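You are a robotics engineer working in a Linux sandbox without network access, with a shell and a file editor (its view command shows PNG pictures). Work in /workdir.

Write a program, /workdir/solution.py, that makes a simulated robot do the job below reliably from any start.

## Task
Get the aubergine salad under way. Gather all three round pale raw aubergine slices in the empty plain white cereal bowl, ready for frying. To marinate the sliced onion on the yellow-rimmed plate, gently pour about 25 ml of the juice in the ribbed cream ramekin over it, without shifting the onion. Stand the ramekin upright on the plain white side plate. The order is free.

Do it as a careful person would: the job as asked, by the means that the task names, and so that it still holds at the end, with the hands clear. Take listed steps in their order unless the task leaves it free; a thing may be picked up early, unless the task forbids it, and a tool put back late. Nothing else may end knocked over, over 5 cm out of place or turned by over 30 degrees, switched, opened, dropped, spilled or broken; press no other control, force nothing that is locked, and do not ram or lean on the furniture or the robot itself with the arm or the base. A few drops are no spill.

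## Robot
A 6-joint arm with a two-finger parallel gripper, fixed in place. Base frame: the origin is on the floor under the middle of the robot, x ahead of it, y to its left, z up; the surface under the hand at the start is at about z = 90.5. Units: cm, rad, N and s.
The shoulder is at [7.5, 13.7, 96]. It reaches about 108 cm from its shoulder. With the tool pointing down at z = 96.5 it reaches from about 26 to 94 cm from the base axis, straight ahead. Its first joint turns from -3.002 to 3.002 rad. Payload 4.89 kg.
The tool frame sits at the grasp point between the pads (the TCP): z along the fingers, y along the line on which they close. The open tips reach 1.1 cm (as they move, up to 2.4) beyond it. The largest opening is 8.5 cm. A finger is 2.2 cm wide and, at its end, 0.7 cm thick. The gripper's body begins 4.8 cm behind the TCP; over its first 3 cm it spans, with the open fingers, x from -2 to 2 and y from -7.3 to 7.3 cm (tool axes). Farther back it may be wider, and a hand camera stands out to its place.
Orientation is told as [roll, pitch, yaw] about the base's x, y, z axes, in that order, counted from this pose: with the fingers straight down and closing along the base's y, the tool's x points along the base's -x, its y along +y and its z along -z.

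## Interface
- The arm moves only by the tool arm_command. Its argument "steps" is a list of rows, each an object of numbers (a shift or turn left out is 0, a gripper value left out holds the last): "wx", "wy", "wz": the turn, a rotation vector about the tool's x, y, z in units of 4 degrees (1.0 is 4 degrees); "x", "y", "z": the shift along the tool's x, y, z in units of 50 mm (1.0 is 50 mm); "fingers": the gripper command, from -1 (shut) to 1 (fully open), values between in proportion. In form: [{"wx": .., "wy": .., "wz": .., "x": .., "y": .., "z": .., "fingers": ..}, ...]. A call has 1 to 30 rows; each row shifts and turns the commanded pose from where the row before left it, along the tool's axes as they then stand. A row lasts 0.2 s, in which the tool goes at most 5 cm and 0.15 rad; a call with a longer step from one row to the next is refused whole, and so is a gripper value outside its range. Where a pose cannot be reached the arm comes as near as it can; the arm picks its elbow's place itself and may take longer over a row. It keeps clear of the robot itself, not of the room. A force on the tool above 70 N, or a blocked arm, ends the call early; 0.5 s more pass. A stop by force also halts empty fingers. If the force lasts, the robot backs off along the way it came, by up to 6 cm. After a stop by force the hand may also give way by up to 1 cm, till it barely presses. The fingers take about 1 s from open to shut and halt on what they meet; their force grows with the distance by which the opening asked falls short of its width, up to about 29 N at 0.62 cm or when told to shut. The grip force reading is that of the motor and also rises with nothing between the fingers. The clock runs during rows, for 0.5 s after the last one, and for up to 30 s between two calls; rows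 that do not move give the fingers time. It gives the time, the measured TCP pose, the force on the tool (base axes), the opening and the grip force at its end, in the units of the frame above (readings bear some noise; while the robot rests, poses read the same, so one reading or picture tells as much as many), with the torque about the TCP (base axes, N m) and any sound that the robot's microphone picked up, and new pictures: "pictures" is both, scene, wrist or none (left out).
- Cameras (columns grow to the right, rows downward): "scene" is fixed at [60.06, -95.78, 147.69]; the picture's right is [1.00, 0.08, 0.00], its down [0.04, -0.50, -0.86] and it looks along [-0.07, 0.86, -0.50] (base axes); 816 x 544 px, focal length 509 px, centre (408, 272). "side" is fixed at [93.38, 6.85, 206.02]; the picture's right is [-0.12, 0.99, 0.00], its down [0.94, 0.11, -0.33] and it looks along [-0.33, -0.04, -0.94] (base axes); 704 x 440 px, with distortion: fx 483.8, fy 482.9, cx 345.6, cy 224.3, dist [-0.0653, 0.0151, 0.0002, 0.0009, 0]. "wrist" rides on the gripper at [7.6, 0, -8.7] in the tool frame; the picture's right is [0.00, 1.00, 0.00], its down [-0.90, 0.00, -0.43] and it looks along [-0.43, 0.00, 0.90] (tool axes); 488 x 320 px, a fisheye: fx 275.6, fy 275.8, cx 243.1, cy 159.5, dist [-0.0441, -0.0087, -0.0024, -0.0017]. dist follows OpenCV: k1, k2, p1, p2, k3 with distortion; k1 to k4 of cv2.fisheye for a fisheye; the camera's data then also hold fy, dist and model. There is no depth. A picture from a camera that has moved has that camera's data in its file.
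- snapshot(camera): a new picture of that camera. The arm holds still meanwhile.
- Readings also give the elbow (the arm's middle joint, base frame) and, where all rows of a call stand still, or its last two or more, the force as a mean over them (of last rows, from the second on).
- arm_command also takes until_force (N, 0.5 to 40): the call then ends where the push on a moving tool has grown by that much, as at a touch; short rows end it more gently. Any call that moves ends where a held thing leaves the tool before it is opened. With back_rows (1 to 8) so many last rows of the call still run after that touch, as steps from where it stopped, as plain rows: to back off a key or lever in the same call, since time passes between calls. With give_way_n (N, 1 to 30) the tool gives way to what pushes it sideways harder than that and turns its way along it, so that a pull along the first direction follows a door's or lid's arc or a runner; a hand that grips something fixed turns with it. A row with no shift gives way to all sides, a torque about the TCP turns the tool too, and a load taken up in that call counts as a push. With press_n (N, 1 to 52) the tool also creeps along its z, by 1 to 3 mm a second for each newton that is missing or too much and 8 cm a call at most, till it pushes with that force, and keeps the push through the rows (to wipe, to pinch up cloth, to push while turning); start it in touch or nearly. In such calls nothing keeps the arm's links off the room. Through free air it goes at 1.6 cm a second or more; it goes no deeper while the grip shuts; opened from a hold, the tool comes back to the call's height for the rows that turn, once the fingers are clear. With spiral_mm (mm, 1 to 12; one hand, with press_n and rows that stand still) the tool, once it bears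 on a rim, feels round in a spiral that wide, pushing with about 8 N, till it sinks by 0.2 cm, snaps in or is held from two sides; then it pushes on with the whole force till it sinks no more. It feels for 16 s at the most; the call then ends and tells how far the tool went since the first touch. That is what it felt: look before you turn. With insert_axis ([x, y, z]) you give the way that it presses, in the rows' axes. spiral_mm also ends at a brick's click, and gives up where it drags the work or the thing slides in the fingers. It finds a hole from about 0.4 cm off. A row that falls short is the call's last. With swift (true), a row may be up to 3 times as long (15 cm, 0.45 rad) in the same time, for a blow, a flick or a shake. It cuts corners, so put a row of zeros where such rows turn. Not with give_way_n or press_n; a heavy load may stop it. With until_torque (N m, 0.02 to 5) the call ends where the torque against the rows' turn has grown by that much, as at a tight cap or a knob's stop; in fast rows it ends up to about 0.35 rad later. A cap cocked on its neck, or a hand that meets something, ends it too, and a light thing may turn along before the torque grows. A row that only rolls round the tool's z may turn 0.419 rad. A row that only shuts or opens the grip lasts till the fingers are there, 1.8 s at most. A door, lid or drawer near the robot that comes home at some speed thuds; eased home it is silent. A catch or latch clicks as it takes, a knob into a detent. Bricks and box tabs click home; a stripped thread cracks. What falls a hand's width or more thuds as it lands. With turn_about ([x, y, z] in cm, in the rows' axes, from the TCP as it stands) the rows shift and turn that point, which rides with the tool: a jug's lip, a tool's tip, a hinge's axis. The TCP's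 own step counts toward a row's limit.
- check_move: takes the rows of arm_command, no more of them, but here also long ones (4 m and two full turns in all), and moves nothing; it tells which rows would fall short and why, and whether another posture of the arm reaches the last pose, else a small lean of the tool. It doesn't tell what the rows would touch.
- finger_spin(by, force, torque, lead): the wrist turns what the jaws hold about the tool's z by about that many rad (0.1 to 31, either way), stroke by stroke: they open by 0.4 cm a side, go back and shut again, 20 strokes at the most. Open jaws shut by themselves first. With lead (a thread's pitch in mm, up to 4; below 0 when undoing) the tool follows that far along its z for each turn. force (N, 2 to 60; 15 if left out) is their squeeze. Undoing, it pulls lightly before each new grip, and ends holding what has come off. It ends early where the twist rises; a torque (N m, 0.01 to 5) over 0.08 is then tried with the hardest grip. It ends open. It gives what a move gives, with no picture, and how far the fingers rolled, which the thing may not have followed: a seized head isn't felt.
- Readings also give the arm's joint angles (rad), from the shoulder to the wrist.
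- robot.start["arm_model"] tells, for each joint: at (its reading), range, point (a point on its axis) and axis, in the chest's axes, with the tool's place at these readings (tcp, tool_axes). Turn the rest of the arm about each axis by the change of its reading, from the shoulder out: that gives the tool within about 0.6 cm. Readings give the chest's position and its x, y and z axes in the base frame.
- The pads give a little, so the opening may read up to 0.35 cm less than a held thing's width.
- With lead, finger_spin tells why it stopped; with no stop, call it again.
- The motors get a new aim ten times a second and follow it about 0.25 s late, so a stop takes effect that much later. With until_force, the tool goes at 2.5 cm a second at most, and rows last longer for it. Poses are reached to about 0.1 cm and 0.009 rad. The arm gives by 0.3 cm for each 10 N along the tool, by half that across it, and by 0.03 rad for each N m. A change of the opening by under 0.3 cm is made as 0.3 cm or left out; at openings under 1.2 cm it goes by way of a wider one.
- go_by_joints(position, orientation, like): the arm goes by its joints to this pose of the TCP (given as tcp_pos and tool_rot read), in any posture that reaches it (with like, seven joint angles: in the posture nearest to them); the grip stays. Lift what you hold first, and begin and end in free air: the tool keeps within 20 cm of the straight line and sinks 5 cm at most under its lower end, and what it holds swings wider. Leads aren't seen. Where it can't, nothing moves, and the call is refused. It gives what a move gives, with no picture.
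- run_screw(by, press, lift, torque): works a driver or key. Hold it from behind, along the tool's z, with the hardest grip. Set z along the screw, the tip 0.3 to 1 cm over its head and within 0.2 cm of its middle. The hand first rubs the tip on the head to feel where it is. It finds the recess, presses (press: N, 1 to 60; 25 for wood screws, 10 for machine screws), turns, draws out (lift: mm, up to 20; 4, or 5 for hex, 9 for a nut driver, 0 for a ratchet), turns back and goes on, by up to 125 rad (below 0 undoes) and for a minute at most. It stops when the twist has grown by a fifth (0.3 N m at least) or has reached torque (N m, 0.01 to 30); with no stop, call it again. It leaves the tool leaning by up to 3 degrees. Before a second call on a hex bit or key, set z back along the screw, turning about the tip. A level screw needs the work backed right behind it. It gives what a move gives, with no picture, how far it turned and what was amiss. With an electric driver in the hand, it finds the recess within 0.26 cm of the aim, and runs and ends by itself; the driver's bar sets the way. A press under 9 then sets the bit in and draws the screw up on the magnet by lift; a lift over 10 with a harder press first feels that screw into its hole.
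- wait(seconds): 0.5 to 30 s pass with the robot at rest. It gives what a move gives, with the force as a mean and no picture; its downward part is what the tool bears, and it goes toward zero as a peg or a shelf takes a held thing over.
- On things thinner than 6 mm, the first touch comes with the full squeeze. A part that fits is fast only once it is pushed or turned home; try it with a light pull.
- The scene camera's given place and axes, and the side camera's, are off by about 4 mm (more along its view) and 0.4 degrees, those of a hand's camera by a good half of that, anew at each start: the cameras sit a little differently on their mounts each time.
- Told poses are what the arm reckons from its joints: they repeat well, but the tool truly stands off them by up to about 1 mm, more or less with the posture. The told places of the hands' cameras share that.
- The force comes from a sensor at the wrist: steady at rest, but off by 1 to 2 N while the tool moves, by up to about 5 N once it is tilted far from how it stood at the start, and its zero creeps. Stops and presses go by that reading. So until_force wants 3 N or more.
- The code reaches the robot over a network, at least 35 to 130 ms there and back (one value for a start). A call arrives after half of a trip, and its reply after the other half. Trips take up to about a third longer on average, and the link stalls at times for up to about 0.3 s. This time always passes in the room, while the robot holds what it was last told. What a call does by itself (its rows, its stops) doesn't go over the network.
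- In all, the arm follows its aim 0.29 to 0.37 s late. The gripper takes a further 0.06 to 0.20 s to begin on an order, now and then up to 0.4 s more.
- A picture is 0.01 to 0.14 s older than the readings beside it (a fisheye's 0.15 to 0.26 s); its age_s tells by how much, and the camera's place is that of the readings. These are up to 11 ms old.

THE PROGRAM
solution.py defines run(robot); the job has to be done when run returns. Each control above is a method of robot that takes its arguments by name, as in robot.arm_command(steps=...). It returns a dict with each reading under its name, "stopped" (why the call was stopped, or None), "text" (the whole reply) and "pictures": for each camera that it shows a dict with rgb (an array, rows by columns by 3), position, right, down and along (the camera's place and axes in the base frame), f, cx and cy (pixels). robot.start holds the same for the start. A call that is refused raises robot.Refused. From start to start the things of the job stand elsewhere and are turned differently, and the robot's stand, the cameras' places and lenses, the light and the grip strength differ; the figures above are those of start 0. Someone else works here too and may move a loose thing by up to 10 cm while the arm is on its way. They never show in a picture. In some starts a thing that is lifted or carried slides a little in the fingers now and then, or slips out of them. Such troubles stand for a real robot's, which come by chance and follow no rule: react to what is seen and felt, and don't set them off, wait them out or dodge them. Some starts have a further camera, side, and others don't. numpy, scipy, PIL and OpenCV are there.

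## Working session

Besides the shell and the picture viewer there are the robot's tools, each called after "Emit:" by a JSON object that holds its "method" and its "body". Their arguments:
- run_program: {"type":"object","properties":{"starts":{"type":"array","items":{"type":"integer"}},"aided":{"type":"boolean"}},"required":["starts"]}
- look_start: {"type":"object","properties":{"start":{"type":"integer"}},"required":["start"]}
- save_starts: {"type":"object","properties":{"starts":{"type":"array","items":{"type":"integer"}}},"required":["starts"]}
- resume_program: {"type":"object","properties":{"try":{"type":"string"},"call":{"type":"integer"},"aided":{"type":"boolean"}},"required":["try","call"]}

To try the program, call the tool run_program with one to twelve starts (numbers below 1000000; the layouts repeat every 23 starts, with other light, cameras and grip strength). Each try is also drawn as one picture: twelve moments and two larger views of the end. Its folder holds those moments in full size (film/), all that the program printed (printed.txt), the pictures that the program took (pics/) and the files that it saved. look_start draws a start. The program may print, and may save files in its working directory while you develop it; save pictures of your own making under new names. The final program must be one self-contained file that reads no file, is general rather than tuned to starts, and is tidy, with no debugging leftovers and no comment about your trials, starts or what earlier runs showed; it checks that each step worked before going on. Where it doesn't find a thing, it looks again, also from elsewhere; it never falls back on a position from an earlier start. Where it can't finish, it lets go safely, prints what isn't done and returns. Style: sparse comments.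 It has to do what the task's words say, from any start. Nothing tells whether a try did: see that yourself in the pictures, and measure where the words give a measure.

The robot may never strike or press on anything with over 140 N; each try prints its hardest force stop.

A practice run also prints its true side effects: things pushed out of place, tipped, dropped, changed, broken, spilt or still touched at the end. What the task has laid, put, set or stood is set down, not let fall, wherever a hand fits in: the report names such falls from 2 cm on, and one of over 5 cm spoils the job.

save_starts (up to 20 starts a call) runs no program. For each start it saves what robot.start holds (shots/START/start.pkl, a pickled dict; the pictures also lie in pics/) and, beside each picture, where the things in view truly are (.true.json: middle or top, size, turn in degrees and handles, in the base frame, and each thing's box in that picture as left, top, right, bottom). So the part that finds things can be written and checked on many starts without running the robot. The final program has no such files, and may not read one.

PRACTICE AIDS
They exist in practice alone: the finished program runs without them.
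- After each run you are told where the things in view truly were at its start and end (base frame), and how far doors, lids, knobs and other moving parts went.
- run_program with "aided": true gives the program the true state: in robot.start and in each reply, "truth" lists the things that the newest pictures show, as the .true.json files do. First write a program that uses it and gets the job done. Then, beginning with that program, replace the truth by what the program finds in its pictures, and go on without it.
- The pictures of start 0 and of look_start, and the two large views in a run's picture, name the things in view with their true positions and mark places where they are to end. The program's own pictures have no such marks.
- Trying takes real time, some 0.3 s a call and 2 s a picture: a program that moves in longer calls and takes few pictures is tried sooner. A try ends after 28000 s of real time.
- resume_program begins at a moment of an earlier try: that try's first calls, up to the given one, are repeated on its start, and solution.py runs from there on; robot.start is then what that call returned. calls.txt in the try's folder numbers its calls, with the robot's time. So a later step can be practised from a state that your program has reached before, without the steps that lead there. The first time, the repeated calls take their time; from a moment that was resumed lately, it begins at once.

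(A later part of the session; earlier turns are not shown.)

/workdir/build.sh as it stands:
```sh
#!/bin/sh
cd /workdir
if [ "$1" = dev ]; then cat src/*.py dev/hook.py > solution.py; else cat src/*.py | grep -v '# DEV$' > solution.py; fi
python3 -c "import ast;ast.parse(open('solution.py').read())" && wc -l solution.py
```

Emit:
{"method": "run_program", "body": {"starts": [64,65,66,67,68,69,70,71,72,73,74,1001]}}

```text
start 64: the program ran to its end; ended at 301 s after 185 calls; force stops 0; side effects: none; picture: runs/026_start64/film.png
truly, at the start (base frame, cm): raw aubergine slice middle [69.4, 20.3, 90.8], turned -78.0 degrees; cereal bowl middle [60.8, 47.5, 93.9], turned -40.0 degrees; raw aubergine slice middle [62.9, -12.2, 90.8], turned 54.0 degrees; raw aubergine slice middle [49.7, 9.6, 90.8], turned 130.0 degrees; ramekin middle [52.5, -6.0, 92.8], turned -79.0 degrees; yellow-rimmed plate middle [87.8, -2.2, 91.8], turned -90.0 degrees; side plate middle [58.2, -30.1, 91.5], turned -16.0 degrees
truly, at the end (base frame, cm): raw aubergine slice middle [60.7, 48.0, 92.1], turned -79.0 degrees; cereal bowl middle [60.8, 47.5, 93.9], turned -40.0 degrees; raw aubergine slice middle [60.5, 47.3, 91.6], turned 55.0 degrees; raw aubergine slice middle [60.6, 47.9, 92.7], turned 128.0 degrees; ramekin middle [58.1, -29.9, 93.4], turned -76.0 degrees; yellow-rimmed plate middle [87.8, -2.2, 91.8], turned -90.0 degrees; side plate middle [58.2, -30.1, 91.5], turned -16.0 degrees
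truly, parts that move: top drawer slides from 0 (shut) to 475 (open) mm: 0 at the start, 0 to 0 on the way, 0 at the end; second drawer slides from 0 (shut) to 475 (open) mm: 0 at the start, 0 to 0 on the way, 0 at the end
3 slices laid in the bowl, 23.7 ml of juice poured.

start 65: the program ran to its end; ended at 283 s after 167 calls; force stops 0; side effects: none; picture: runs/026_start65/film.png
truly, at the start (base frame, cm): raw aubergine slice middle [59.8, 11.9, 90.8], turned 7.0 degrees; cereal bowl middle [53.2, 42.7, 93.9], turned 79.0 degrees; raw aubergine slice middle [62.2, 22.1, 90.8], turned -174.0 degrees; raw aubergine slice middle [38.9, 40.8, 90.8], turned 0.0 degrees; ramekin middle [45.2, 11.5, 92.8], turned 90.0 degrees; yellow-rimmed plate middle [77.8, 7.8, 91.8], turned -90.0 degrees; side plate middle [49.6, -26.6, 91.5], turned 104.0 degrees
truly, at the end (base frame, cm): raw aubergine slice middle [53.3, 43.0, 91.6], turned 1.0 degrees; cereal bowl middle [53.2, 42.7, 93.9], turned 79.0 degrees; raw aubergine slice middle [53.2, 42.9, 92.7], turned -177.0 degrees; raw aubergine slice middle [53.3, 42.8, 92.1], turned -3.0 degrees; ramekin middle [49.6, -26.6, 93.4], turned 90.0 degrees; yellow-rimmed plate middle [77.8, 7.8, 91.8], turned -90.0 degrees; side plate middle [49.6, -26.6, 91.5], turned 104.0 degrees; tongs middle [78.6, -27.6, 92.0], turned -2.0 degrees; teaspoon middle [75.0, -21.5, 91.2], turned 3.0 degrees
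truly, parts that move: top drawer slides from 0 (shut) to 475 (open) mm: 0 at the start, 0 to 0 on the way, 0 at the end
A slice: it is not between the fingers; looking again.
3 slices laid in the bowl, 22.6 ml of juice poured.

start 66: the program ran to its end; ended at 304 s after 187 calls; force stops 0; side effects: none; picture: runs/026_start66/film.png
truly, at the start (base frame, cm): raw aubergine slice middle [40.1, 33.0, 90.8], turned -58.0 degrees; cereal bowl middle [46.7, 60.3, 93.9], turned -162.0 degrees; raw aubergine slice middle [46.8, 11.5, 90.8], turned 156.0 degrees; raw aubergine slice middle [61.4, 17.9, 90.8], turned -13.0 degrees; ramekin middle [43.7, 1.0, 92.8], turned -75.0 degrees; yellow-rimmed plate middle [77.8, 2.8, 91.8], turned -90.0 degrees; side plate middle [46.5, -22.8, 91.5], turned -118.0 degrees
truly, at the end (base frame, cm): raw aubergine slice middle [46.8, 60.0, 92.1], turned -59.0 degrees; cereal bowl middle [46.7, 60.3, 93.9], turned -162.0 degrees; raw aubergine slice middle [46.9, 60.0, 91.6], turned 156.0 degrees; raw aubergine slice middle [47.0, 60.2, 92.7], turned -15.0 degrees; ramekin middle [46.4, -22.8, 93.4], turned -75.0 degrees; yellow-rimmed plate middle [77.8, 2.8, 91.8], turned -90.0 degrees; side plate middle [46.5, -22.8, 91.5], turned -118.0 degrees; teaspoon middle [75.0, -26.5, 91.2], turned 3.0 degrees; tongs middle [78.7, -32.6, 92.0], turned -2.0 degrees
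truly, parts that move: top drawer slides from 0 (shut) to 475 (open) mm: 0 at the start, 0 to 0 on the way, 0 at the end; second drawer slides from 0 (shut) to 475 (open) mm: 0 at the start, 0 to 0 on the way, 0 at the end
3 slices laid in the bowl, 24.4 ml of juice poured.

start 67: the program ran to its end; ended at 270 s after 161 calls; force stops 0; side effects: none; picture: runs/026_start67/film.png
truly, at the start (base frame, cm): raw aubergine slice middle [56.2, 27.3, 90.8], turned -165.0 degrees; cereal bowl middle [59.9, 49.3, 93.9], turned -176.0 degrees; raw aubergine slice middle [61.2, 11.7, 90.8], turned -149.0 degrees; raw aubergine slice middle [60.5, 36.2, 90.8], turned 90.0 degrees; ramekin middle [46.4, 9.4, 92.8], turned -54.0 degrees; yellow-rimmed plate middle [82.8, 2.8, 91.8], turned -90.0 degrees; side plate middle [54.8, -26.5, 91.5], turned 115.0 degrees; middle onion layer middle [77.7, 0.1, 91.9], turned -48.0 degrees
truly, at the end (base frame, cm): raw aubergine slice middle [60.0, 49.1, 92.1], turned -167.0 degrees; cereal bowl middle [59.9, 49.3, 93.9], turned -176.0 degrees; raw aubergine slice middle [60.1, 49.1, 92.7], turned -151.0 degrees; raw aubergine slice middle [60.2, 49.3, 91.6], turned 87.0 degrees; ramekin middle [54.9, -26.3, 93.4], turned -51.0 degrees; yellow-rimmed plate middle [82.8, 2.8, 91.8], turned -90.0 degrees; side plate middle [54.8, -26.5, 91.5], turned 115.0 degrees
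truly, parts that move: top drawer slides from 0 (shut) to 475 (open) mm: 0 at the start, 0 to 0 on the way, 0 at the end; second drawer slides from 0 (shut) to 475 (open) mm: 0 at the start, 0 to 0 on the way, 0 at the end
3 slices laid in the bowl, 26.2 ml of juice poured.

start 68: the program ran to its end; ended at 256 s after 155 calls; force stops 0; side effects: none; picture: runs/026_start68/film.png
truly, at the start (base frame, cm): raw aubergine slice middle [57.0, 18.8, 90.8], turned 157.0 degrees; cereal bowl middle [48.6, 42.3, 93.9], turned -77.0 degrees; raw aubergine slice middle [47.2, 5.0, 90.8], turned 91.0 degrees; raw aubergine slice middle [47.9, 12.8, 90.8], turned 126.0 degrees; ramekin middle [49.8, -5.7, 92.8], turned 40.0 degrees; yellow-rimmed plate middle [77.8, -2.2, 91.8], turned -90.0 degrees; side plate middle [52.0, -42.9, 91.5], turned 6.0 degrees
truly, at the end (base frame, cm): raw aubergine slice middle [48.8, 42.2, 91.6], turned 155.0 degrees; cereal bowl middle [48.6, 42.3, 93.9], turned -77.0 degrees; raw aubergine slice middle [48.5, 42.5, 92.7], turned 89.0 degrees; raw aubergine slice middle [48.8, 42.1, 92.1], turned 125.0 degrees; ramekin middle [51.8, -42.9, 93.4], turned 39.0 degrees; yellow-rimmed plate middle [77.8, -2.2, 91.8], turned -90.0 degrees; side plate middle [52.0, -42.9, 91.5], turned 6.0 degrees; teaspoon middle [75.0, -31.5, 91.2], turned 3.0 degrees; tongs middle [78.6, -37.6, 92.0], turned -2.0 degrees; outer onion layer middle [73.6, -7.1, 91.5], turned 126.0 degrees; inner onion layer middle [72.4, -4.8, 92.0], turned -49.0 degrees; middle onion layer middle [72.7, -4.8, 91.9], turned -49.0 degrees
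truly, parts that move: top drawer slides from 0 (shut) to 475 (open) mm: 0 at the start, 0 to 0 on the way, 0 at the end; second drawer slides from 0 (shut) to 475 (open) mm: 0 at the start, 0 to 0 on the way, 0 at the end
3 slices laid in the bowl, 22.2 ml of juice poured.

start 69: the program ran to its end; ended at 283 s after 168 calls; force stops 0; side effects: none; picture: runs/026_start69/film.png
truly, at the start (base frame, cm): raw aubergine slice middle [46.2, 21.0, 90.8], turned 56.0 degrees; cereal bowl middle [52.8, 42.7, 93.9], turned -66.0 degrees; raw aubergine slice middle [64.9, 11.7, 90.8], turned -143.0 degrees; raw aubergine slice middle [46.7, 6.7, 90.8], turned -112.0 degrees; ramekin middle [58.5, 21.8, 92.8], turned 179.0 degrees; yellow-rimmed plate middle [82.8, 2.8, 91.8], turned -90.0 degrees; side plate middle [54.1, -40.0, 91.5], turned 138.0 degrees
truly, at the end (base frame, cm): raw aubergine slice middle [52.7, 42.8, 92.1], turned 56.0 degrees; cereal bowl middle [52.8, 42.7, 93.9], turned -66.0 degrees; raw aubergine slice middle [52.8, 42.8, 92.7], turned -146.0 degrees; raw aubergine slice middle [52.6, 42.7, 91.6], turned -113.0 degrees; ramekin middle [54.1, -40.0, 93.4], turned 179.0 degrees; yellow-rimmed plate middle [82.8, 2.8, 91.8], turned -90.0 degrees; side plate middle [54.1, -40.0, 91.5], turned 138.0 degrees
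truly, parts that move: top drawer slides from 0 (shut) to 475 (open) mm: 0 at the start, 0 to 0 on the way, 0 at the end
3 slices laid in the bowl, 26.6 ml of juice poured.

start 70: the program ran to its end; ended at 288 s after 167 calls; force stops 0; side effects: none; picture: runs/026_start70/film.png
truly, at the start (base frame, cm): raw aubergine slice middle [54.2, 20.2, 90.8], turned -61.0 degrees; cereal bowl middle [62.0, 41.8, 93.9], turned -75.0 degrees; raw aubergine slice middle [43.9, 29.5, 90.8], turned 87.0 degrees; raw aubergine slice middle [39.6, 15.6, 90.8], turned 34.0 degrees; ramekin middle [43.1, 4.1, 92.8], turned 27.0 degrees; yellow-rimmed plate middle [77.8, 2.8, 91.8], turned -90.0 degrees; side plate middle [49.7, -24.1, 91.5], turned 100.0 degrees; onion sliver middle [72.0, 3.0, 91.7], turned 69.0 degrees; outer onion layer middle [73.1, 3.9, 92.0], turned 100.0 degrees; outer onion layer middle [72.0, 1.7, 91.5], turned -35.0 degrees; inner onion layer middle [72.5, 0.1, 92.0], turned -48.0 degrees; red onion piece middle [74.3, 5.5, 92.1], turned -123.0 degrees; middle onion layer middle [72.7, 0.1, 91.9], turned -48.0 degrees; onion heart middle [74.6, 6.6, 92.0], turned -48.0 degrees; outer onion layer middle [73.0, 0.2, 91.9], turned -48.0 degrees; inner onion layer middle [74.9, 6.7, 92.1], turned -48.0 degrees
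truly, at the end (base frame, cm): raw aubergine slice middle [61.9, 41.6, 92.1], turned -62.0 degrees; cereal bowl middle [62.0, 41.8, 93.9], turned -75.0 degrees; raw aubergine slice middle [62.3, 42.1, 91.6], turned 85.0 degrees; raw aubergine slice middle [62.2, 41.9, 92.7], turned 34.0 degrees; ramekin middle [49.7, -24.1, 93.4], turned 32.0 degrees; yellow-rimmed plate middle [77.8, 2.8, 91.8], turned -90.0 degrees; side plate middle [49.7, -24.1, 91.5], turned 100.0 degrees; teaspoon middle [75.0, -26.5, 91.2], turned 3.0 degrees; tongs middle [78.6, -32.6, 92.0], turned -2.0 degrees
truly, parts that move: top drawer slides from 0 (shut) to 475 (open) mm: 0 at the start, 0 to 0 on the way, 0 at the end
3 slices laid in the bowl, 23.9 ml of juice poured.

start 71: the program ran to its end; ended at 332 s after 191 calls; force stops 0; side effects: none; picture: runs/026_start71/film.png
truly, at the start (base frame, cm): raw aubergine slice middle [47.7, 7.6, 90.8], turned 119.0 degrees; cereal bowl middle [48.1, 57.0, 93.9], turned 175.0 degrees; raw aubergine slice middle [55.8, 11.5, 90.8], turned -129.0 degrees; raw aubergine slice middle [44.9, 32.0, 90.8], turned -30.0 degrees; ramekin middle [63.3, -6.8, 92.8], turned -105.0 degrees; yellow-rimmed plate middle [82.8, 2.8, 91.8], turned -90.0 degrees; side plate middle [53.8, -28.6, 91.5], turned 113.0 degrees
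truly, at the end (base frame, cm): raw aubergine slice middle [48.1, 56.8, 91.6], turned 118.0 degrees; cereal bowl middle [48.1, 57.0, 93.9], turned 175.0 degrees; raw aubergine slice middle [48.3, 57.1, 92.7], turned -130.0 degrees; raw aubergine slice middle [48.2, 56.9, 92.1], turned -32.0 degrees; ramekin middle [53.8, -28.5, 93.4], turned -104.0 degrees; yellow-rimmed plate middle [82.8, 2.8, 91.8], turned -90.0 degrees; side plate middle [53.8, -28.6, 91.5], turned 113.0 degrees
truly, parts that move: top drawer slides from 0 (shut) to 475 (open) mm: 0 at the start, 0 to 0 on the way, 0 at the end; second drawer slides from 0 (shut) to 475 (open) mm: 0 at the start, 0 to 0 on the way, 0 at the end
3 slices laid in the bowl, 24.7 ml of juice poured.

start 72: the program ran to its end; ended at 258 s after 157 calls; force stops 0; side effects: none; picture: runs/026_start72/film.png
truly, at the start (base frame, cm): raw aubergine slice middle [39.6, 28.0, 90.8], turned 49.0 degrees; cereal bowl middle [57.9, 41.4, 93.9], turned -72.0 degrees; raw aubergine slice middle [58.1, 4.4, 90.8], turned 160.0 degrees; raw aubergine slice middle [42.8, 16.9, 90.8], turned 164.0 degrees; ramekin middle [45.0, 0.4, 92.8], turned 151.0 degrees; yellow-rimmed plate middle [77.8, 2.8, 91.8], turned -90.0 degrees; side plate middle [49.2, -35.6, 91.5], turned 8.0 degrees; inner onion layer middle [72.5, 0.1, 92.0], turned -48.0 degrees; middle onion layer middle [72.7, 0.1, 91.9], turned -48.0 degrees; onion sliver middle [72.0, 3.0, 91.7], turned 69.0 degrees; outer onion layer middle [72.0, 1.7, 91.5], turned -35.0 degrees; outer onion layer middle [73.0, 0.2, 91.9], turned -48.0 degrees
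truly, at the end (base frame, cm): raw aubergine slice middle [57.6, 41.2, 91.6], turned 47.0 degrees; cereal bowl middle [57.9, 41.4, 93.9], turned -72.0 degrees; raw aubergine slice middle [57.6, 41.6, 92.7], turned 159.0 degrees; raw aubergine slice middle [57.6, 41.6, 92.1], turned 162.0 degrees; ramekin middle [49.1, -35.6, 93.4], turned 147.0 degrees; yellow-rimmed plate middle [77.8, 2.8, 91.8], turned -90.0 degrees; side plate middle [49.2, -35.6, 91.5], turned 8.0 degrees; teaspoon middle [75.0, -26.5, 91.2], turned 3.0 degrees; tongs middle [78.7, -32.6, 92.0], turned -2.0 degrees
truly, parts that move: top drawer slides from 0 (shut) to 475 (open) mm: 0 at the start, 0 to 0 on the way, 0 at the end
3 slices laid in the bowl, 22.0 ml of juice poured.

start 73: the program ran to its end; ended at 272 s after 157 calls; force stops 0; side effects: none; picture: runs/026_start73/film.png
truly, at the start (base frame, cm): raw aubergine slice middle [60.6, 12.9, 90.8], turned -79.0 degrees; cereal bowl middle [58.7, 35.8, 93.9], turned 4.0 degrees; raw aubergine slice middle [44.4, 6.0, 90.8], turned 2.0 degrees; raw aubergine slice middle [62.5, 21.8, 90.8], turned 124.0 degrees; ramekin middle [55.4, 2.2, 92.8], turned -38.0 degrees; yellow-rimmed plate middle [82.8, 2.8, 91.8], turned -90.0 degrees; side plate middle [49.8, -33.0, 91.5], turned -94.0 degrees
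truly, at the end (base frame, cm): raw aubergine slice middle [58.5, 35.8, 92.7], turned -81.0 degrees; cereal bowl middle [58.7, 35.8, 93.9], turned 4.0 degrees; raw aubergine slice middle [58.5, 35.5, 91.6], turned 0.0 degrees; raw aubergine slice middle [58.6, 35.8, 92.1], turned 122.0 degrees; ramekin middle [49.8, -33.0, 93.4], turned -38.0 degrees; yellow-rimmed plate middle [82.8, 2.8, 91.8], turned -90.0 degrees; side plate middle [49.8, -33.0, 91.5], turned -94.0 degrees
3 slices laid in the bowl, 23.7 ml of juice poured.

start 74: the program ran to its end; ended at 324 s after 189 calls; force stops 0; side effects: none; picture: runs/026_start74/film.png
truly, at the start (base frame, cm): raw aubergine slice middle [62.9, 24.1, 90.8], turned -105.0 degrees; cereal bowl middle [55.7, 46.8, 93.9], turned -86.0 degrees; raw aubergine slice middle [51.5, 28.6, 90.8], turned 65.0 degrees; raw aubergine slice middle [51.3, 13.1, 90.8], turned -41.0 degrees; ramekin middle [57.3, -0.1, 92.8], turned 116.0 degrees; yellow-rimmed plate middle [82.8, 2.8, 91.8], turned -90.0 degrees; side plate middle [52.8, -36.8, 91.5], turned -74.0 degrees
truly, at the end (base frame, cm): raw aubergine slice middle [55.8, 46.8, 92.7], turned -106.0 degrees; cereal bowl middle [55.7, 46.8, 93.9], turned -86.0 degrees; raw aubergine slice middle [55.9, 46.8, 92.1], turned 62.0 degrees; raw aubergine slice middle [55.8, 46.6, 91.6], turned -43.0 degrees; ramekin middle [52.8, -36.7, 93.4], turned 117.0 degrees; yellow-rimmed plate middle [82.8, 2.8, 91.8], turned -90.0 degrees; side plate middle [52.8, -36.8, 91.5], turned -74.0 degrees
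truly, parts that move: top drawer slides from 0 (shut) to 475 (open) mm: 0 at the start, 0 to 0 on the way, 0 at the end; second drawer slides from 0 (shut) to 475 (open) mm: 0 at the start, 0 to 0 on the way, 0 at the end
3 slices laid in the bowl, 26.0 ml of juice poured.

start 1001: the program ran to its end; ended at 303 s after 188 calls; force stops 0; side effects: none; picture: runs/026_start1001/film.png
truly, at the start (base frame, cm): raw aubergine slice middle [60.6, 16.2, 90.8], turned 105.0 degrees; cereal bowl middle [67.1, 38.0, 93.9], turned 54.0 degrees; raw aubergine slice middle [50.4, 24.8, 90.8], turned -86.0 degrees; raw aubergine slice middle [51.4, 0.9, 90.8], turned 158.0 degrees; ramekin middle [69.3, -9.2, 92.8], turned 74.0 degrees; yellow-rimmed plate middle [87.8, -2.2, 91.8], turned -90.0 degrees; side plate middle [61.2, -34.3, 91.5], turned 78.0 degrees
truly, at the end (base frame, cm): raw aubergine slice middle [66.8, 37.8, 92.7], turned 104.0 degrees; cereal bowl middle [67.1, 38.0, 93.9], turned 54.0 degrees; raw aubergine slice middle [66.9, 37.8, 92.1], turned -88.0 degrees; raw aubergine slice middle [67.1, 37.7, 91.6], turned 156.0 degrees; ramekin middle [61.2, -34.4, 93.4], turned 76.0 degrees; yellow-rimmed plate middle [87.8, -2.2, 91.8], turned -90.0 degrees; side plate middle [61.2, -34.3, 91.5], turned 78.0 degrees
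truly, parts that move: top drawer slides from 0 (shut) to 475 (open) mm: 0 at the start, 0 to 0 on the way, 0 at the end
3 slices laid in the bowl, 24.0 ml of juice poured.
```

```bash
cd /workdir && ./build.sh && grep -nE "open\(|pickle|truth|DEV|import " solution.py; awk 'length > 120' solution.py | wc -l; md5sum solution.py
```

```text
972 solution.py
2:import copy
3:from collections import namedtuple
5:import cv2
6:import numpy as np
7:from scipy.ndimage import gaussian_filter1d, map_coordinates, maximum_filter
8:from scipy.optimize import brentq, least_squares
9:from scipy.spatial.transform import Rotation
0
60863435b490cafb75e0f262a63ecfab  solution.py
```

Emit:
{"method": "run_program", "body": {"starts": [2003,13577,24680,35791,46802,57913,68024,79135,180246,291357,402468,913579]}}

```text
start 2003: the program ran to its end; ended at 466 s after 272 calls; force stops 0; side effects: chilli slice tipped; picture: runs/027_start2003/film.png
truly, at the start (base frame, cm): raw aubergine slice middle [47.7, 7.6, 90.8], turned 119.0 degrees; cereal bowl middle [48.1, 57.0, 93.9], turned 175.0 degrees; raw aubergine slice middle [55.8, 11.5, 90.8], turned -129.0 degrees; raw aubergine slice middle [44.9, 32.0, 90.8], turned -30.0 degrees; ramekin middle [63.3, -6.8, 92.8], turned -105.0 degrees; yellow-rimmed plate middle [82.8, 2.8, 91.8], turned -90.0 degrees; side plate middle [53.8, -28.6, 91.5], turned 113.0 degrees; outer onion layer middle [78.0, 0.2, 91.9], turned -48.0 degrees; outer onion layer middle [78.1, 3.9, 92.0], turned 100.0 degrees; middle onion layer middle [80.4, -1.0, 92.1], turned 41.0 degrees; outer onion layer middle [80.4, -0.7, 92.1], turned 41.0 degrees; inner onion layer middle [81.2, 2.5, 92.8], turned -64.0 degrees; red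 onion piece middle [79.3, 5.5, 92.1], turned -123.0 degrees; middle onion layer middle [81.5, 2.4, 92.8], turned -64.0 degrees; outer onion layer middle [81.8, 2.4, 92.8], turned -64.0 degrees; middle onion layer middle [80.0, 6.8, 92.1], turned -47.0 degrees
truly, at the end (base frame, cm): raw aubergine slice middle [47.9, 57.2, 92.7], turned 117.0 degrees; cereal bowl middle [48.1, 57.0, 93.9], turned 175.0 degrees; raw aubergine slice middle [47.9, 56.7, 92.1], turned -131.0 degrees; raw aubergine slice middle [47.9, 57.1, 91.6], turned -31.0 degrees; ramekin middle [53.8, -28.5, 93.4], turned -105.0 degrees; yellow-rimmed plate middle [82.8, 2.8, 91.8], turned -90.0 degrees; side plate middle [53.8, -28.6, 91.5], turned 113.0 degrees
truly, parts that move: top drawer slides from 0 (shut) to 475 (open) mm: 0 at the start, 0 to 0 on the way, 0 at the end; second drawer slides from 0 (shut) to 475 (open) mm: 0 at the start, 0 to 0 on the way, 0 at the end
A slice: it does not show in the bowl; looking again.
A slice was lost over the bowl, and none is left on the counter.
The ramekin slid in the fingers; taking it anew.
2 slices laid in the bowl, 26.0 ml of juice poured.

start 13577: the program ran to its end; ended at 322 s after 189 calls; force stops 0; side effects: onion sliver tipped; picture: runs/027_start13577/film.png
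truly, at the start (base frame, cm): raw aubergine slice middle [60.6, 24.3, 90.8], turned -64.0 degrees; cereal bowl middle [58.3, 46.6, 93.9], turned 172.0 degrees; raw aubergine slice middle [45.0, 25.1, 90.8], turned -100.0 degrees; raw aubergine slice middle [48.3, 33.5, 90.8], turned -95.0 degrees; ramekin middle [52.0, 9.2, 92.8], turned -151.0 degrees; yellow-rimmed plate middle [77.8, 7.8, 91.8], turned -90.0 degrees; side plate middle [51.5, -35.3, 91.5], turned 165.0 degrees; onion heart middle [72.2, 5.1, 92.0], turned -48.0 degrees; inner onion layer middle [72.5, 5.1, 92.0], turned -48.0 degrees; middle onion layer middle [72.7, 5.1, 91.9], turned -48.0 degrees; outer onion layer middle [73.0, 5.2, 91.9], turned -48.0 degrees; outer onion layer middle [73.1, 8.9, 92.0], turned 100.0 degrees; outer onion layer middle [73.6, 3.0, 91.5], turned 126.0 degrees; onion heart middle [75.5, 3.4, 92.1], turned 41.0 degrees; inner onion layer middle [75.5, 3.7, 92.1], turned 41.0 degrees; middle onion layer middle [75.4, 4.0, 92.1], turned 41.0 degrees
truly, at the end (base frame, cm): raw aubergine slice middle [58.4, 46.7, 92.1], turned -66.0 degrees; cereal bowl middle [58.3, 46.6, 93.9], turned 172.0 degrees; raw aubergine slice middle [58.2, 46.5, 92.7], turned -102.0 degrees; raw aubergine slice middle [58.3, 46.6, 91.6], turned -96.0 degrees; ramekin middle [51.5, -35.3, 93.4], turned -153.0 degrees; yellow-rimmed plate middle [77.8, 7.8, 91.8], turned -90.0 degrees; side plate middle [51.5, -35.3, 91.5], turned 165.0 degrees; tongs middle [78.7, -27.6, 92.0], turned -2.0 degrees; teaspoon middle [75.0, -21.5, 91.2], turned 3.0 degrees
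3 slices laid in the bowl, 26.9 ml of juice poured.

start 24680: the program ran to its end; ended at 275 s after 167 calls; force stops 0; side effects: none; picture: runs/027_start24680/film.png
truly, at the start (base frame, cm): raw aubergine slice middle [54.2, 20.2, 90.8], turned -61.0 degrees; cereal bowl middle [62.0, 41.8, 93.9], turned -75.0 degrees; raw aubergine slice middle [43.9, 29.5, 90.8], turned 87.0 degrees; raw aubergine slice middle [39.6, 15.6, 90.8], turned 34.0 degrees; ramekin middle [43.1, 4.1, 92.8], turned 27.0 degrees; yellow-rimmed plate middle [77.8, 2.8, 91.8], turned -90.0 degrees; side plate middle [49.7, -24.1, 91.5], turned 100.0 degrees; fried aubergine slice middle [74.7, 20.5, 93.4], turned -90.0 degrees; fried aubergine strip middle [74.4, 24.8, 93.2], turned -106.0 degrees; fried aubergine slice middle [74.0, 21.6, 92.3], turned -44.0 degrees; fried aubergine slice middle [74.0, 20.3, 92.0], turned -73.0 degrees; fried aubergine slice middle [74.8, 26.5, 93.3], turned -52.0 degrees; fried aubergine slice middle [75.0, 23.7, 93.0], turned 167.0 degrees; fried aubergine strip middle [75.4, 25.4, 93.3], turned -119.0 degrees; fried aubergine slice middle [75.1, 18.9, 92.5], turned -46.0 degrees; fried aubergine slice middle [76.2, 20.5, 93.6], turned 170.0 degrees
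truly, at the end (base frame, cm): raw aubergine slice middle [62.0, 41.8, 92.7], turned -63.0 degrees; cereal bowl middle [62.0, 41.8, 93.9], turned -75.0 degrees; raw aubergine slice middle [62.0, 41.8, 92.1], turned 85.0 degrees; raw aubergine slice middle [62.0, 41.9, 91.6], turned 34.0 degrees; ramekin middle [49.7, -24.1, 93.4], turned 23.0 degrees; yellow-rimmed plate middle [77.8, 2.8, 91.8], turned -90.0 degrees; side plate middle [49.7, -24.1, 91.5], turned 100.0 degrees; teaspoon middle [75.0, -26.5, 91.2], turned 3.0 degrees; tongs middle [78.6, -32.6, 92.0], turned -2.0 degrees
3 slices laid in the bowl, 22.5 ml of juice poured.

start 35791: the program ran to its end; ended at 268 s after 160 calls; force stops 0; side effects: onion sliver tipped; picture: runs/027_start35791/film.png
truly, at the start (base frame, cm): raw aubergine slice middle [39.6, 28.0, 90.8], turned 49.0 degrees; cereal bowl middle [57.9, 41.4, 93.9], turned -72.0 degrees; raw aubergine slice middle [58.1, 4.4, 90.8], turned 160.0 degrees; raw aubergine slice middle [42.8, 16.9, 90.8], turned 163.0 degrees; ramekin middle [45.0, 0.4, 92.8], turned 151.0 degrees; yellow-rimmed plate middle [77.8, 2.8, 91.8], turned -90.0 degrees; side plate middle [49.2, -35.6, 91.5], turned 8.0 degrees
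truly, at the end (base frame, cm): raw aubergine slice middle [55.6, 33.5, 92.7], turned 48.0 degrees; cereal bowl middle [55.8, 33.8, 93.9], turned -71.0 degrees; raw aubergine slice middle [55.5, 33.9, 91.6], turned 159.0 degrees; raw aubergine slice middle [55.4, 33.7, 92.1], turned 161.0 degrees; ramekin middle [49.2, -35.6, 93.4], turned 147.0 degrees; yellow-rimmed plate middle [77.8, 2.8, 91.8], turned -90.0 degrees; side plate middle [49.2, -35.6, 91.5], turned 8.0 degrees; teaspoon middle [75.0, -26.5, 91.2], turned 3.0 degrees; tongs middle [78.6, -32.6, 92.0], turned -2.0 degrees
3 slices laid in the bowl, 23.8 ml of juice poured.

start 46802: the program ran to its end; ended at 343 s after 195 calls; force stops 0; side effects: none; picture: runs/027_start46802/film.png
truly, at the start (base frame, cm): raw aubergine slice middle [40.1, 33.0, 90.8], turned -58.0 degrees; cereal bowl middle [46.7, 60.3, 93.9], turned -162.0 degrees; raw aubergine slice middle [46.8, 11.5, 90.8], turned 156.0 degrees; raw aubergine slice middle [61.4, 17.9, 90.8], turned -13.0 degrees; ramekin middle [43.7, 1.0, 92.8], turned -75.0 degrees; yellow-rimmed plate middle [77.8, 2.8, 91.8], turned -90.0 degrees; side plate middle [46.5, -22.8, 91.5], turned -118.0 degrees
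truly, at the end (base frame, cm): raw aubergine slice middle [46.8, 60.3, 92.1], turned -59.0 degrees; cereal bowl middle [46.7, 60.3, 93.9], turned -162.0 degrees; raw aubergine slice middle [46.8, 60.3, 91.6], turned 155.0 degrees; raw aubergine slice middle [46.8, 60.3, 92.7], turned -16.0 degrees; ramekin middle [46.5, -22.9, 93.4], turned -76.0 degrees; yellow-rimmed plate middle [77.8, 2.8, 91.8], turned -90.0 degrees; side plate middle [46.5, -22.8, 91.5], turned -118.0 degrees; teaspoon middle [75.0, -26.5, 91.2], turned 3.0 degrees; tongs middle [78.7, -32.6, 92.0], turned -2.0 degrees
truly, parts that move: top drawer slides from 0 (shut) to 475 (open) mm: 0 at the start, 0 to 0 on the way, 0 at the end; second drawer slides from 0 (shut) to 475 (open) mm: 0 at the start, 0 to 0 on the way, 0 at the end
3 slices laid in the bowl, 27.4 ml of juice poured.

start 57913: the program ran to its end; ended at 300 s after 179 calls; force stops 0; side effects: none; picture: runs/027_start57913/film.png
truly, at the start (base frame, cm): raw aubergine slice middle [57.0, 18.8, 90.8], turned 157.0 degrees; cereal bowl middle [48.6, 42.3, 93.9], turned -77.0 degrees; raw aubergine slice middle [47.2, 5.0, 90.8], turned 91.0 degrees; raw aubergine slice middle [47.9, 12.8, 90.8], turned 126.0 degrees; ramekin middle [49.8, -5.7, 92.8], turned 40.0 degrees; yellow-rimmed plate middle [77.8, -2.2, 91.8], turned -90.0 degrees; side plate middle [52.0, -42.9, 91.5], turned 6.0 degrees; outer onion layer middle [73.1, -1.1, 92.0], turned 100.0 degrees; red onion piece middle [74.3, 0.5, 92.1], turned -123.0 degrees; outer onion layer middle [72.0, -3.3, 91.5], turned -35.0 degrees; inner onion layer middle [72.5, -4.9, 92.0], turned -48.0 degrees; onion heart middle [74.6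, 1.7, 92.0], turned -48.0 degrees; inner onion layer middle [74.9, 1.8, 92.1], turned -47.0 degrees; middle onion layer middle [72.7, -4.9, 91.9], turned -48.0 degrees; middle onion layer middle [75.0, 1.8, 92.1], turned -47.0 degrees; outer onion layer middle [75.2, 1.9, 92.2], turned -47.0 degrees
truly, at the end (base frame, cm): raw aubergine slice middle [48.8, 42.0, 92.1], turned 160.0 degrees; cereal bowl middle [48.6, 42.3, 93.9], turned -77.0 degrees; raw aubergine slice middle [48.7, 42.6, 92.7], turned 89.0 degrees; raw aubergine slice middle [48.6, 42.0, 91.6], turned 122.0 degrees; ramekin middle [51.9, -42.9, 93.4], turned 47.0 degrees; yellow-rimmed plate middle [77.8, -2.2, 91.8], turned -90.0 degrees; side plate middle [52.0, -42.9, 91.5], turned 6.0 degrees; teaspoon middle [75.0, -31.5, 91.2], turned 3.0 degrees; tongs middle [78.7, -37.6, 92.0], turned -2.0 degrees; inner onion layer middle [72.4, -4.8, 92.0], turned -49.0 degrees; middle onion layer middle [72.7, -4.7, 91.9], turned -49.0 degrees; outer onion layer middle [72.9, -4.7, 91.9], turned -49.0 degrees
A slice: it is not where it was; looking again.
3 slices laid in the bowl, 25.5 ml of juice poured.

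start 68024: the program ran to its end; ended at 321 s after 188 calls; force stops 0; side effects: none; picture: runs/027_start68024/film.png
truly, at the start (base frame, cm): raw aubergine slice middle [50.7, 10.1, 90.8], turned 44.0 degrees; cereal bowl middle [59.4, 45.9, 93.9], turned -38.0 degrees; raw aubergine slice middle [68.6, 26.6, 90.8], turned 51.0 degrees; raw aubergine slice middle [58.5, 18.5, 90.8], turned -179.0 degrees; ramekin middle [50.3, -0.2, 92.8], turned -179.0 degrees; yellow-rimmed plate middle [87.8, 2.8, 91.8], turned -90.0 degrees; side plate middle [59.5, -35.0, 91.5], turned -105.0 degrees
truly, at the end (base frame, cm): raw aubergine slice middle [59.5, 45.8, 92.7], turned 47.0 degrees; cereal bowl middle [59.4, 45.9, 93.9], turned -38.0 degrees; raw aubergine slice middle [59.3, 45.8, 92.1], turned 37.0 degrees; raw aubergine slice middle [59.4, 45.8, 91.6], turned 180.0 degrees; ramekin middle [59.4, -35.1, 93.4], turned -178.0 degrees; yellow-rimmed plate middle [87.8, 2.8, 91.8], turned -90.0 degrees; side plate middle [59.5, -35.0, 91.5], turned -105.0 degrees
A slice: it is not where it was; looking again.
3 slices laid in the bowl, 24.4 ml of juice poured.

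start 79135: the program ran to its end; ended at 279 s after 167 calls; force stops 0; side effects: none; picture: runs/027_start79135/film.png
truly, at the start (base frame, cm): raw aubergine slice middle [47.5, 31.9, 90.8], turned 135.0 degrees; cereal bowl middle [52.2, 50.7, 93.9], turned -67.0 degrees; raw aubergine slice middle [62.2, 26.3, 90.8], turned 146.0 degrees; raw aubergine slice middle [52.3, 18.8, 90.8], turned 46.0 degrees; ramekin middle [63.2, -7.4, 92.8], turned 93.0 degrees; yellow-rimmed plate middle [82.8, -2.2, 91.8], turned -90.0 degrees; side plate middle [52.9, -28.4, 91.5], turned 155.0 degrees
truly, at the end (base frame, cm): raw aubergine slice middle [60.9, 47.4, 92.1], turned 133.0 degrees; cereal bowl middle [61.2, 47.3, 93.9], turned -67.0 degrees; raw aubergine slice middle [61.0, 47.3, 92.7], turned 143.0 degrees; raw aubergine slice middle [61.1, 47.0, 91.6], turned 44.0 degrees; ramekin middle [52.8, -28.3, 93.4], turned 94.0 degrees; yellow-rimmed plate middle [82.8, -2.2, 91.8], turned -90.0 degrees; side plate middle [52.9, -28.4, 91.5], turned 155.0 degrees
3 slices laid in the bowl, 22.8 ml of juice poured.

start 180246: the program ran to its end; ended at 295 s after 171 calls; force stops 0; side effects: none; picture: runs/027_start180246/film.png
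truly, at the start (base frame, cm): raw aubergine slice middle [69.4, 20.3, 90.8], turned -78.0 degrees; cereal bowl middle [60.8, 47.5, 93.9], turned -40.0 degrees; raw aubergine slice middle [62.9, -12.2, 90.8], turned 54.0 degrees; raw aubergine slice middle [49.7, 9.6, 90.8], turned 130.0 degrees; ramekin middle [52.5, -6.0, 92.8], turned -79.0 degrees; yellow-rimmed plate middle [87.8, -2.2, 91.8], turned -90.0 degrees; side plate middle [58.2, -30.1, 91.5], turned -16.0 degrees
truly, at the end (base frame, cm): raw aubergine slice middle [60.1, 53.3, 91.6], turned -79.0 degrees; cereal bowl middle [59.8, 53.2, 93.9], turned -40.0 degrees; raw aubergine slice middle [59.6, 53.1, 92.7], turned 55.0 degrees; raw aubergine slice middle [59.9, 53.4, 92.1], turned 128.0 degrees; ramekin middle [58.2, -30.1, 93.4], turned -77.0 degrees; yellow-rimmed plate middle [87.8, -2.2, 91.8], turned -90.0 degrees; side plate middle [58.2, -30.1, 91.5], turned -16.0 degrees
truly, parts that move: top drawer slides from 0 (shut) to 475 (open) mm: 0 at the start, 0 to 0 on the way, 0 at the end; second drawer slides from 0 (shut) to 475 (open) mm: 0 at the start, 0 to 0 on the way, 0 at the end
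3 slices laid in the bowl, 23.3 ml of juice poured.

start 291357: the program ran to its end; ended at 982 s after 560 calls; force stops 0; side effects: none; picture: runs/027_start291357/film.png
truly, at the start (base frame, cm): raw aubergine slice middle [43.9, 17.3, 90.8], turned 135.0 degrees; cereal bowl middle [44.7, 45.0, 93.9], turned 9.0 degrees; raw aubergine slice middle [42.7, 7.1, 90.8], turned -145.0 degrees; raw aubergine slice middle [51.6, 30.8, 90.8], turned 55.0 degrees; ramekin middle [56.9, 13.3, 92.8], turned -121.0 degrees; yellow-rimmed plate middle [77.8, 7.8, 91.8], turned -90.0 degrees; side plate middle [45.3, -11.1, 91.5], turned 175.0 degrees; onion heart middle [72.2, 5.1, 92.0], turned -48.0 degrees; inner onion layer middle [72.5, 5.1, 92.0], turned -48.0 degrees; outer onion layer middle [73.6, 3.0, 91.5], turned 126.0 degrees; middle onion layer middle [72.7, 5.1, 91.9], turned -48.0 degrees; outer onion layer middle [73.0, 5.2, 91.9], turned -48.0 degrees; outer onion layer middle [72.0, 6.7, 91.5], turned -35.0 degrees; onion sliver middle [72.0, 8.0, 91.7], turned 69.0 degrees; inner onion layer middle [75.5, 3.7, 92.1], turned 41.0 degrees; middle onion layer middle [75.4, 4.0, 92.1], turned 41.0 degrees
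truly, at the end (base frame, cm): raw aubergine slice middle [44.7, 45.0, 91.6], turned 134.0 degrees; cereal bowl middle [44.7, 45.0, 93.9], turned 9.0 degrees; raw aubergine slice middle [44.2, 36.0, 91.3], turned 132.0 degrees; raw aubergine slice middle [45.5, 35.2, 90.8], turned 72.0 degrees; ramekin middle [45.3, -10.9, 93.4], turned -128.0 degrees; yellow-rimmed plate middle [77.8, 7.8, 91.8], turned -90.0 degrees; side plate middle [45.3, -11.1, 91.5], turned 175.0 degrees; tongs middle [78.7, -27.6, 92.0], turned -2.0 degrees; teaspoon middle [75.0, -21.5, 91.2], turned 3.0 degrees
truly, parts that move: top drawer slides from 0 (shut) to 475 (open) mm: 0 at the start, 0 to 0 on the way, 0 at the end
A slice: it is not where it was; looking again.
A slice: it is not where it was; looking again.
A slice: it slipped out of the fingers; looking again.
A slice: there is no room for the fingers; looking again.
A slice: there is no room for the fingers; looking again.
A slice: there is no room for the fingers; looking again.
A slice: there is no room for the fingers; looking again.
A slice: there is no room for the fingers; looking again.
A slice: there is no room for the fingers; looking again.
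A slice: there is no room for the fingers; looking again.
A slice: there is no room for the fingers; looking again.
A slice: there is no room for the fingers; looking again.
A slice: there is no room for the fingers; looking again.
A slice: there is no room for the fingers; looking again.
Not done: the slices are not all in the bowl (only 1 of them were laid in).
1 slices laid in the bowl, 23.8 ml of juice poured.

start 402468: the program ran to its end; ended at 385 s after 230 calls; force stops 0; side effects: none; picture: runs/027_start402468/film.png
truly, at the start (base frame, cm): raw aubergine slice middle [58.6, 24.0, 90.8], turned -177.0 degrees; cereal bowl middle [54.2, 38.3, 93.9], turned 82.0 degrees; raw aubergine slice middle [48.6, 14.4, 90.8], turned -59.0 degrees; raw aubergine slice middle [45.6, 22.2, 90.8], turned 147.0 degrees; ramekin middle [51.3, 3.5, 92.8], turned 115.0 degrees; yellow-rimmed plate middle [82.8, 2.8, 91.8], turned -90.0 degrees; side plate middle [55.5, -33.0, 91.5], turned -165.0 degrees; onion sliver middle [77.0, 3.0, 91.7], turned 69.0 degrees; outer onion layer middle [78.1, 3.9, 92.0], turned 100.0 degrees; fried aubergine slice middle [79.7, 20.5, 93.4], turned -90.0 degrees; outer onion layer middle [77.0, 1.7, 91.5], turned -35.0 degrees; red onion piece middle [79.3, 5.5, 92.1], turned -123.0 degrees; fried aubergine slice middle [79.0, 21.6, 92.3], turned -44.0 degrees; onion heart middle [79.6, 6.6, 92.0], turned -48.0 degrees; inner onion layer middle [77.5, 0.1, 92.0], turned -48.0 degrees; fried aubergine slice middle [80.1, 18.9, 92.5], turned -46.0 degrees
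truly, at the end (base frame, cm): raw aubergine slice middle [54.5, 38.3, 91.6], turned -180.0 degrees; cereal bowl middle [54.2, 38.3, 93.9], turned 82.0 degrees; raw aubergine slice middle [54.4, 38.1, 92.7], turned -61.0 degrees; raw aubergine slice middle [54.5, 38.3, 92.1], turned 145.0 degrees; ramekin middle [55.4, -32.8, 93.4], turned 111.0 degrees; yellow-rimmed plate middle [82.8, 2.8, 91.8], turned -90.0 degrees; side plate middle [55.5, -33.0, 91.5], turned -165.0 degrees
truly, parts that move: top drawer slides from 0 (shut) to 475 (open) mm: 0 at the start, 0 to 0 on the way, 0 at the end
The ramekin slid in the fingers; taking it anew.
3 slices laid in the bowl, 22.6 ml of juice poured.

start 913579: the program ran to its end; ended at 268 s after 161 calls; force stops 0; side effects: none; picture: runs/027_start913579/film.png
truly, at the start (base frame, cm): raw aubergine slice middle [59.8, 11.9, 90.8], turned 7.0 degrees; cereal bowl middle [53.2, 42.7, 93.9], turned 79.0 degrees; raw aubergine slice middle [62.2, 22.1, 90.8], turned -174.0 degrees; raw aubergine slice middle [38.9, 40.8, 90.8], turned 0.0 degrees; ramekin middle [45.2, 11.5, 92.8], turned 90.0 degrees; yellow-rimmed plate middle [77.8, 7.8, 91.8], turned -90.0 degrees; side plate middle [49.6, -26.6, 91.5], turned 104.0 degrees
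truly, at the end (base frame, cm): raw aubergine slice middle [53.4, 42.7, 91.6], turned 5.0 degrees; cereal bowl middle [53.2, 42.7, 93.9], turned 79.0 degrees; raw aubergine slice middle [53.4, 42.6, 92.7], turned -176.0 degrees; raw aubergine slice middle [53.5, 42.7, 92.1], turned -2.0 degrees; ramekin middle [49.7, -26.5, 93.4], turned 103.0 degrees; yellow-rimmed plate middle [77.8, 7.8, 91.8], turned -90.0 degrees; side plate middle [49.6, -26.6, 91.5], turned 104.0 degrees; tongs middle [78.6, -27.6, 92.0], turned -2.0 degrees; teaspoon middle [75.0, -21.5, 91.2], turned 3.0 degrees
truly, parts that move: top drawer slides from 0 (shut) to 475 (open) mm: 0 at the start, 0 to 0 on the way, 0 at the end
3 slices laid in the bowl, 23.1 ml of juice poured.
```

```bash
cd /workdir; ls runs/027_start13577/pics | head -80 | tr '\n' ' '; echo; cat runs/027_start13577/pics/*wrist.json | head -c 700; echo; tail -75 runs/027_start13577/calls.txt | cut -c1-150; cat dev/lib.py; cat dev/mont.py
```

```text
000_scene.json 000_scene.png 000_side.json 000_side.png 000_wrist.json 000_wrist.png 003_wrist.json 003_wrist.png 007_wrist.json 007_wrist.png 011_wrist.json 011_wrist.png 015_wrist.json 015_wrist.png 020_wrist.json 020_wrist.png 035_wrist.json 035_wrist.png 043_wrist.json 043_wrist.png 047_wrist.json 047_wrist.png 052_wrist.json 052_wrist.png 074_wrist.json 074_wrist.png 083_wrist.json 083_wrist.png 087_wrist.json 087_wrist.png 092_wrist.json 092_wrist.png 113_wrist.json 113_wrist.png 121_wrist.json 121_wrist.png 125_wrist.json 125_wrist.png 129_wrist.json 129_wrist.png 138_wrist.json 138_wrist.png 144_wrist.json 144_wrist.png 147_wrist.json 147_wrist.png 151_wrist.json 151_wrist.png 156_wrist.json 156_wrist.png 161_wrist.json 161_wrist.png 166_wrist.json 166_wrist.png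 175_wrist.json 175_wrist.png 180_wrist.json 180_wrist.png 184_wrist.json 184_wrist.png 187_wrist.json 187_wrist.png 190_wrist.json 190_wrist.png 194_wrist.json 194_wrist.png 197_wrist.json 197_wrist.png 206_wrist.json 206_wrist.png 212_wrist.json 212_wrist.png 215_wrist.json 215_wrist.png 218_wrist.json 218_wrist.png 223_wrist.json 223_wrist.png 
{"position": [39.83, 1.33, 133.42], "right": [-0.0008, 1.0, 0.0004], "down": [0.903, 0.0005, 0.4295], "along": [0.4295, 0.0007, -0.903], "f": 275.6, "cx": 243.1, "cy": 159.5, "fy": 275.8, "dist": [-0.0441, -0.0087, -0.0024, -0.0017], "model": "fisheye", "age_s": 0.21}{"position": [47.82, -24.91, 136.8], "right": [-0.0032, 1.0, -0.0014], "down": [0.9568, 0.0034, 0.2909], "along": [0.2909, -0.0004, -0.9568], "f": 275.6, "cx": 243.1, "cy": 159.5, "fy": 275.8, "dist": [-0.0441, -0.0087, -0.0024, -0.0017], "model": "fisheye", "age_s": 0.213}{"position": [47.86, 8.12, 136.81], "right": [-0.0031, 1.0, -0.0012], "down": [0.9567, 0.0033, 0.2909], "along": [0.2909, -0.0002, -0.9567], "f": 275.6, "cx":
115 177.3 s arm_command
116 181.4 s arm_command
117 183.0 s arm_command
118 184.1 s wait
119 184.1 s snapshot
120 187.3 s arm_command
121 188.3 s wait
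122 188.4 s snapshot
123 190.8 s arm_command
124 191.9 s wait
125 192.0 s snapshot
126 198.8 s arm_command
127 201.1 s arm_command
128 202.1 s wait
129 202.2 s snapshot
130 209.0 s arm_command
131 212.0 s arm_command
132 213.1 s wait
133 213.2 s snapshot
134 219.9 s arm_command
135 223.6 s arm_command
136 224.7 s wait
137 224.7 s snapshot
138 226.4 s wait
139 230.1 s arm_command
140 231.7 s arm_command
141 235.8 s arm_command
142 238.3 s arm_command
143 239.6 s wait
144 240.7 s wait
145 240.8 s snapshot
146 243.2 s arm_command
147 247.2 s arm_command
148 248.9 s arm_command
149 250.1 s wait
150 250.2 s snapshot
151 254.0 s arm_command
152 255.0 s wait
153 255.1 s snapshot
154 257.5 s arm_command
155 258.6 s wait
156 258.6 s snapshot
157 263.6 s arm_command
158 264.7 s wait
159 264.7 s snapshot
160 269.1 s arm_command
161 270.1 s wait
162 270.2 s snapshot
163 275.2 s arm_command
164 276.3 s wait
165 276.3 s snapshot
166 278.0 s wait
167 281.7 s arm_command
168 283.4 s arm_command
169 287.6 s arm_command
170 290.1 s arm_command
171 291.5 s wait
172 292.5 s wait
173 292.6 s snapshot
174 295.4 s arm_command
175 301.6 s arm_command
176 303.5 s arm_command
177 304.6 s wait
178 304.6 s snapshot
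179 307.0 s arm_command
180 308.0 s wait
181 308.1 s snapshot
182 312.0 s arm_command
183 313.1 s wait
184 313.2 s snapshot
185 314.9 s arm_command
186 317.6 s arm_command
187 318.7 s wait
188 318.8 s snapshot
189 321.7 s arm_command
import pickle,glob,numpy as np
np.set_printoptions(linewidth=200, precision=2, suppress=True)
exec(''.join(open(f).read() for f in sorted(glob.glob('/workdir/src/*.py'))))
_cache={}
def log(run):
    if run not in _cache:
        _cache.clear(); _cache[run]=pickle.load(open(f'/workdir/runs/{run.replace("_","_start")}/log.pkl','rb'))
    return _cache[run]
def view_of(e):
    st=e['state']
    return View(e['pic'],np.array(st['tcp_pos']),Rotation.from_euler('xyz',st['tool_rot']).as_matrix()@DOWN,st['gripper_width'])
import sys,cv2,numpy as np
def mont(files,cols,out,scale=1,labels=None):
    ims=[]
    for i,f in enumerate(files):
        im=cv2.imread(f) if isinstance(f,str) else f
        if scale!=1: im=cv2.resize(im,None,fx=scale,fy=scale,interpolation=cv2.INTER_AREA if scale<1 else cv2.INTER_CUBIC)
        im=im.copy()
        cv2.putText(im,str(labels[i]) if labels else str(i),(5,18),0,0.6,(0,255,255),2)
        ims.append(im)
    h=max(i.shape[0] for i in ims); w=max(i.shape[1] for i in ims)
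    ims=[cv2.copyMakeBorder(i,0,h-i.shape[0],0,w-i.shape[1],0) for i in ims]
    while len(ims)%cols: ims.append(np.zeros_like(ims[0]))
    cv2.imwrite(out,np.vstack([np.hstack(ims[i:i+cols]) for i in range(0,len(ims),cols)]))
```

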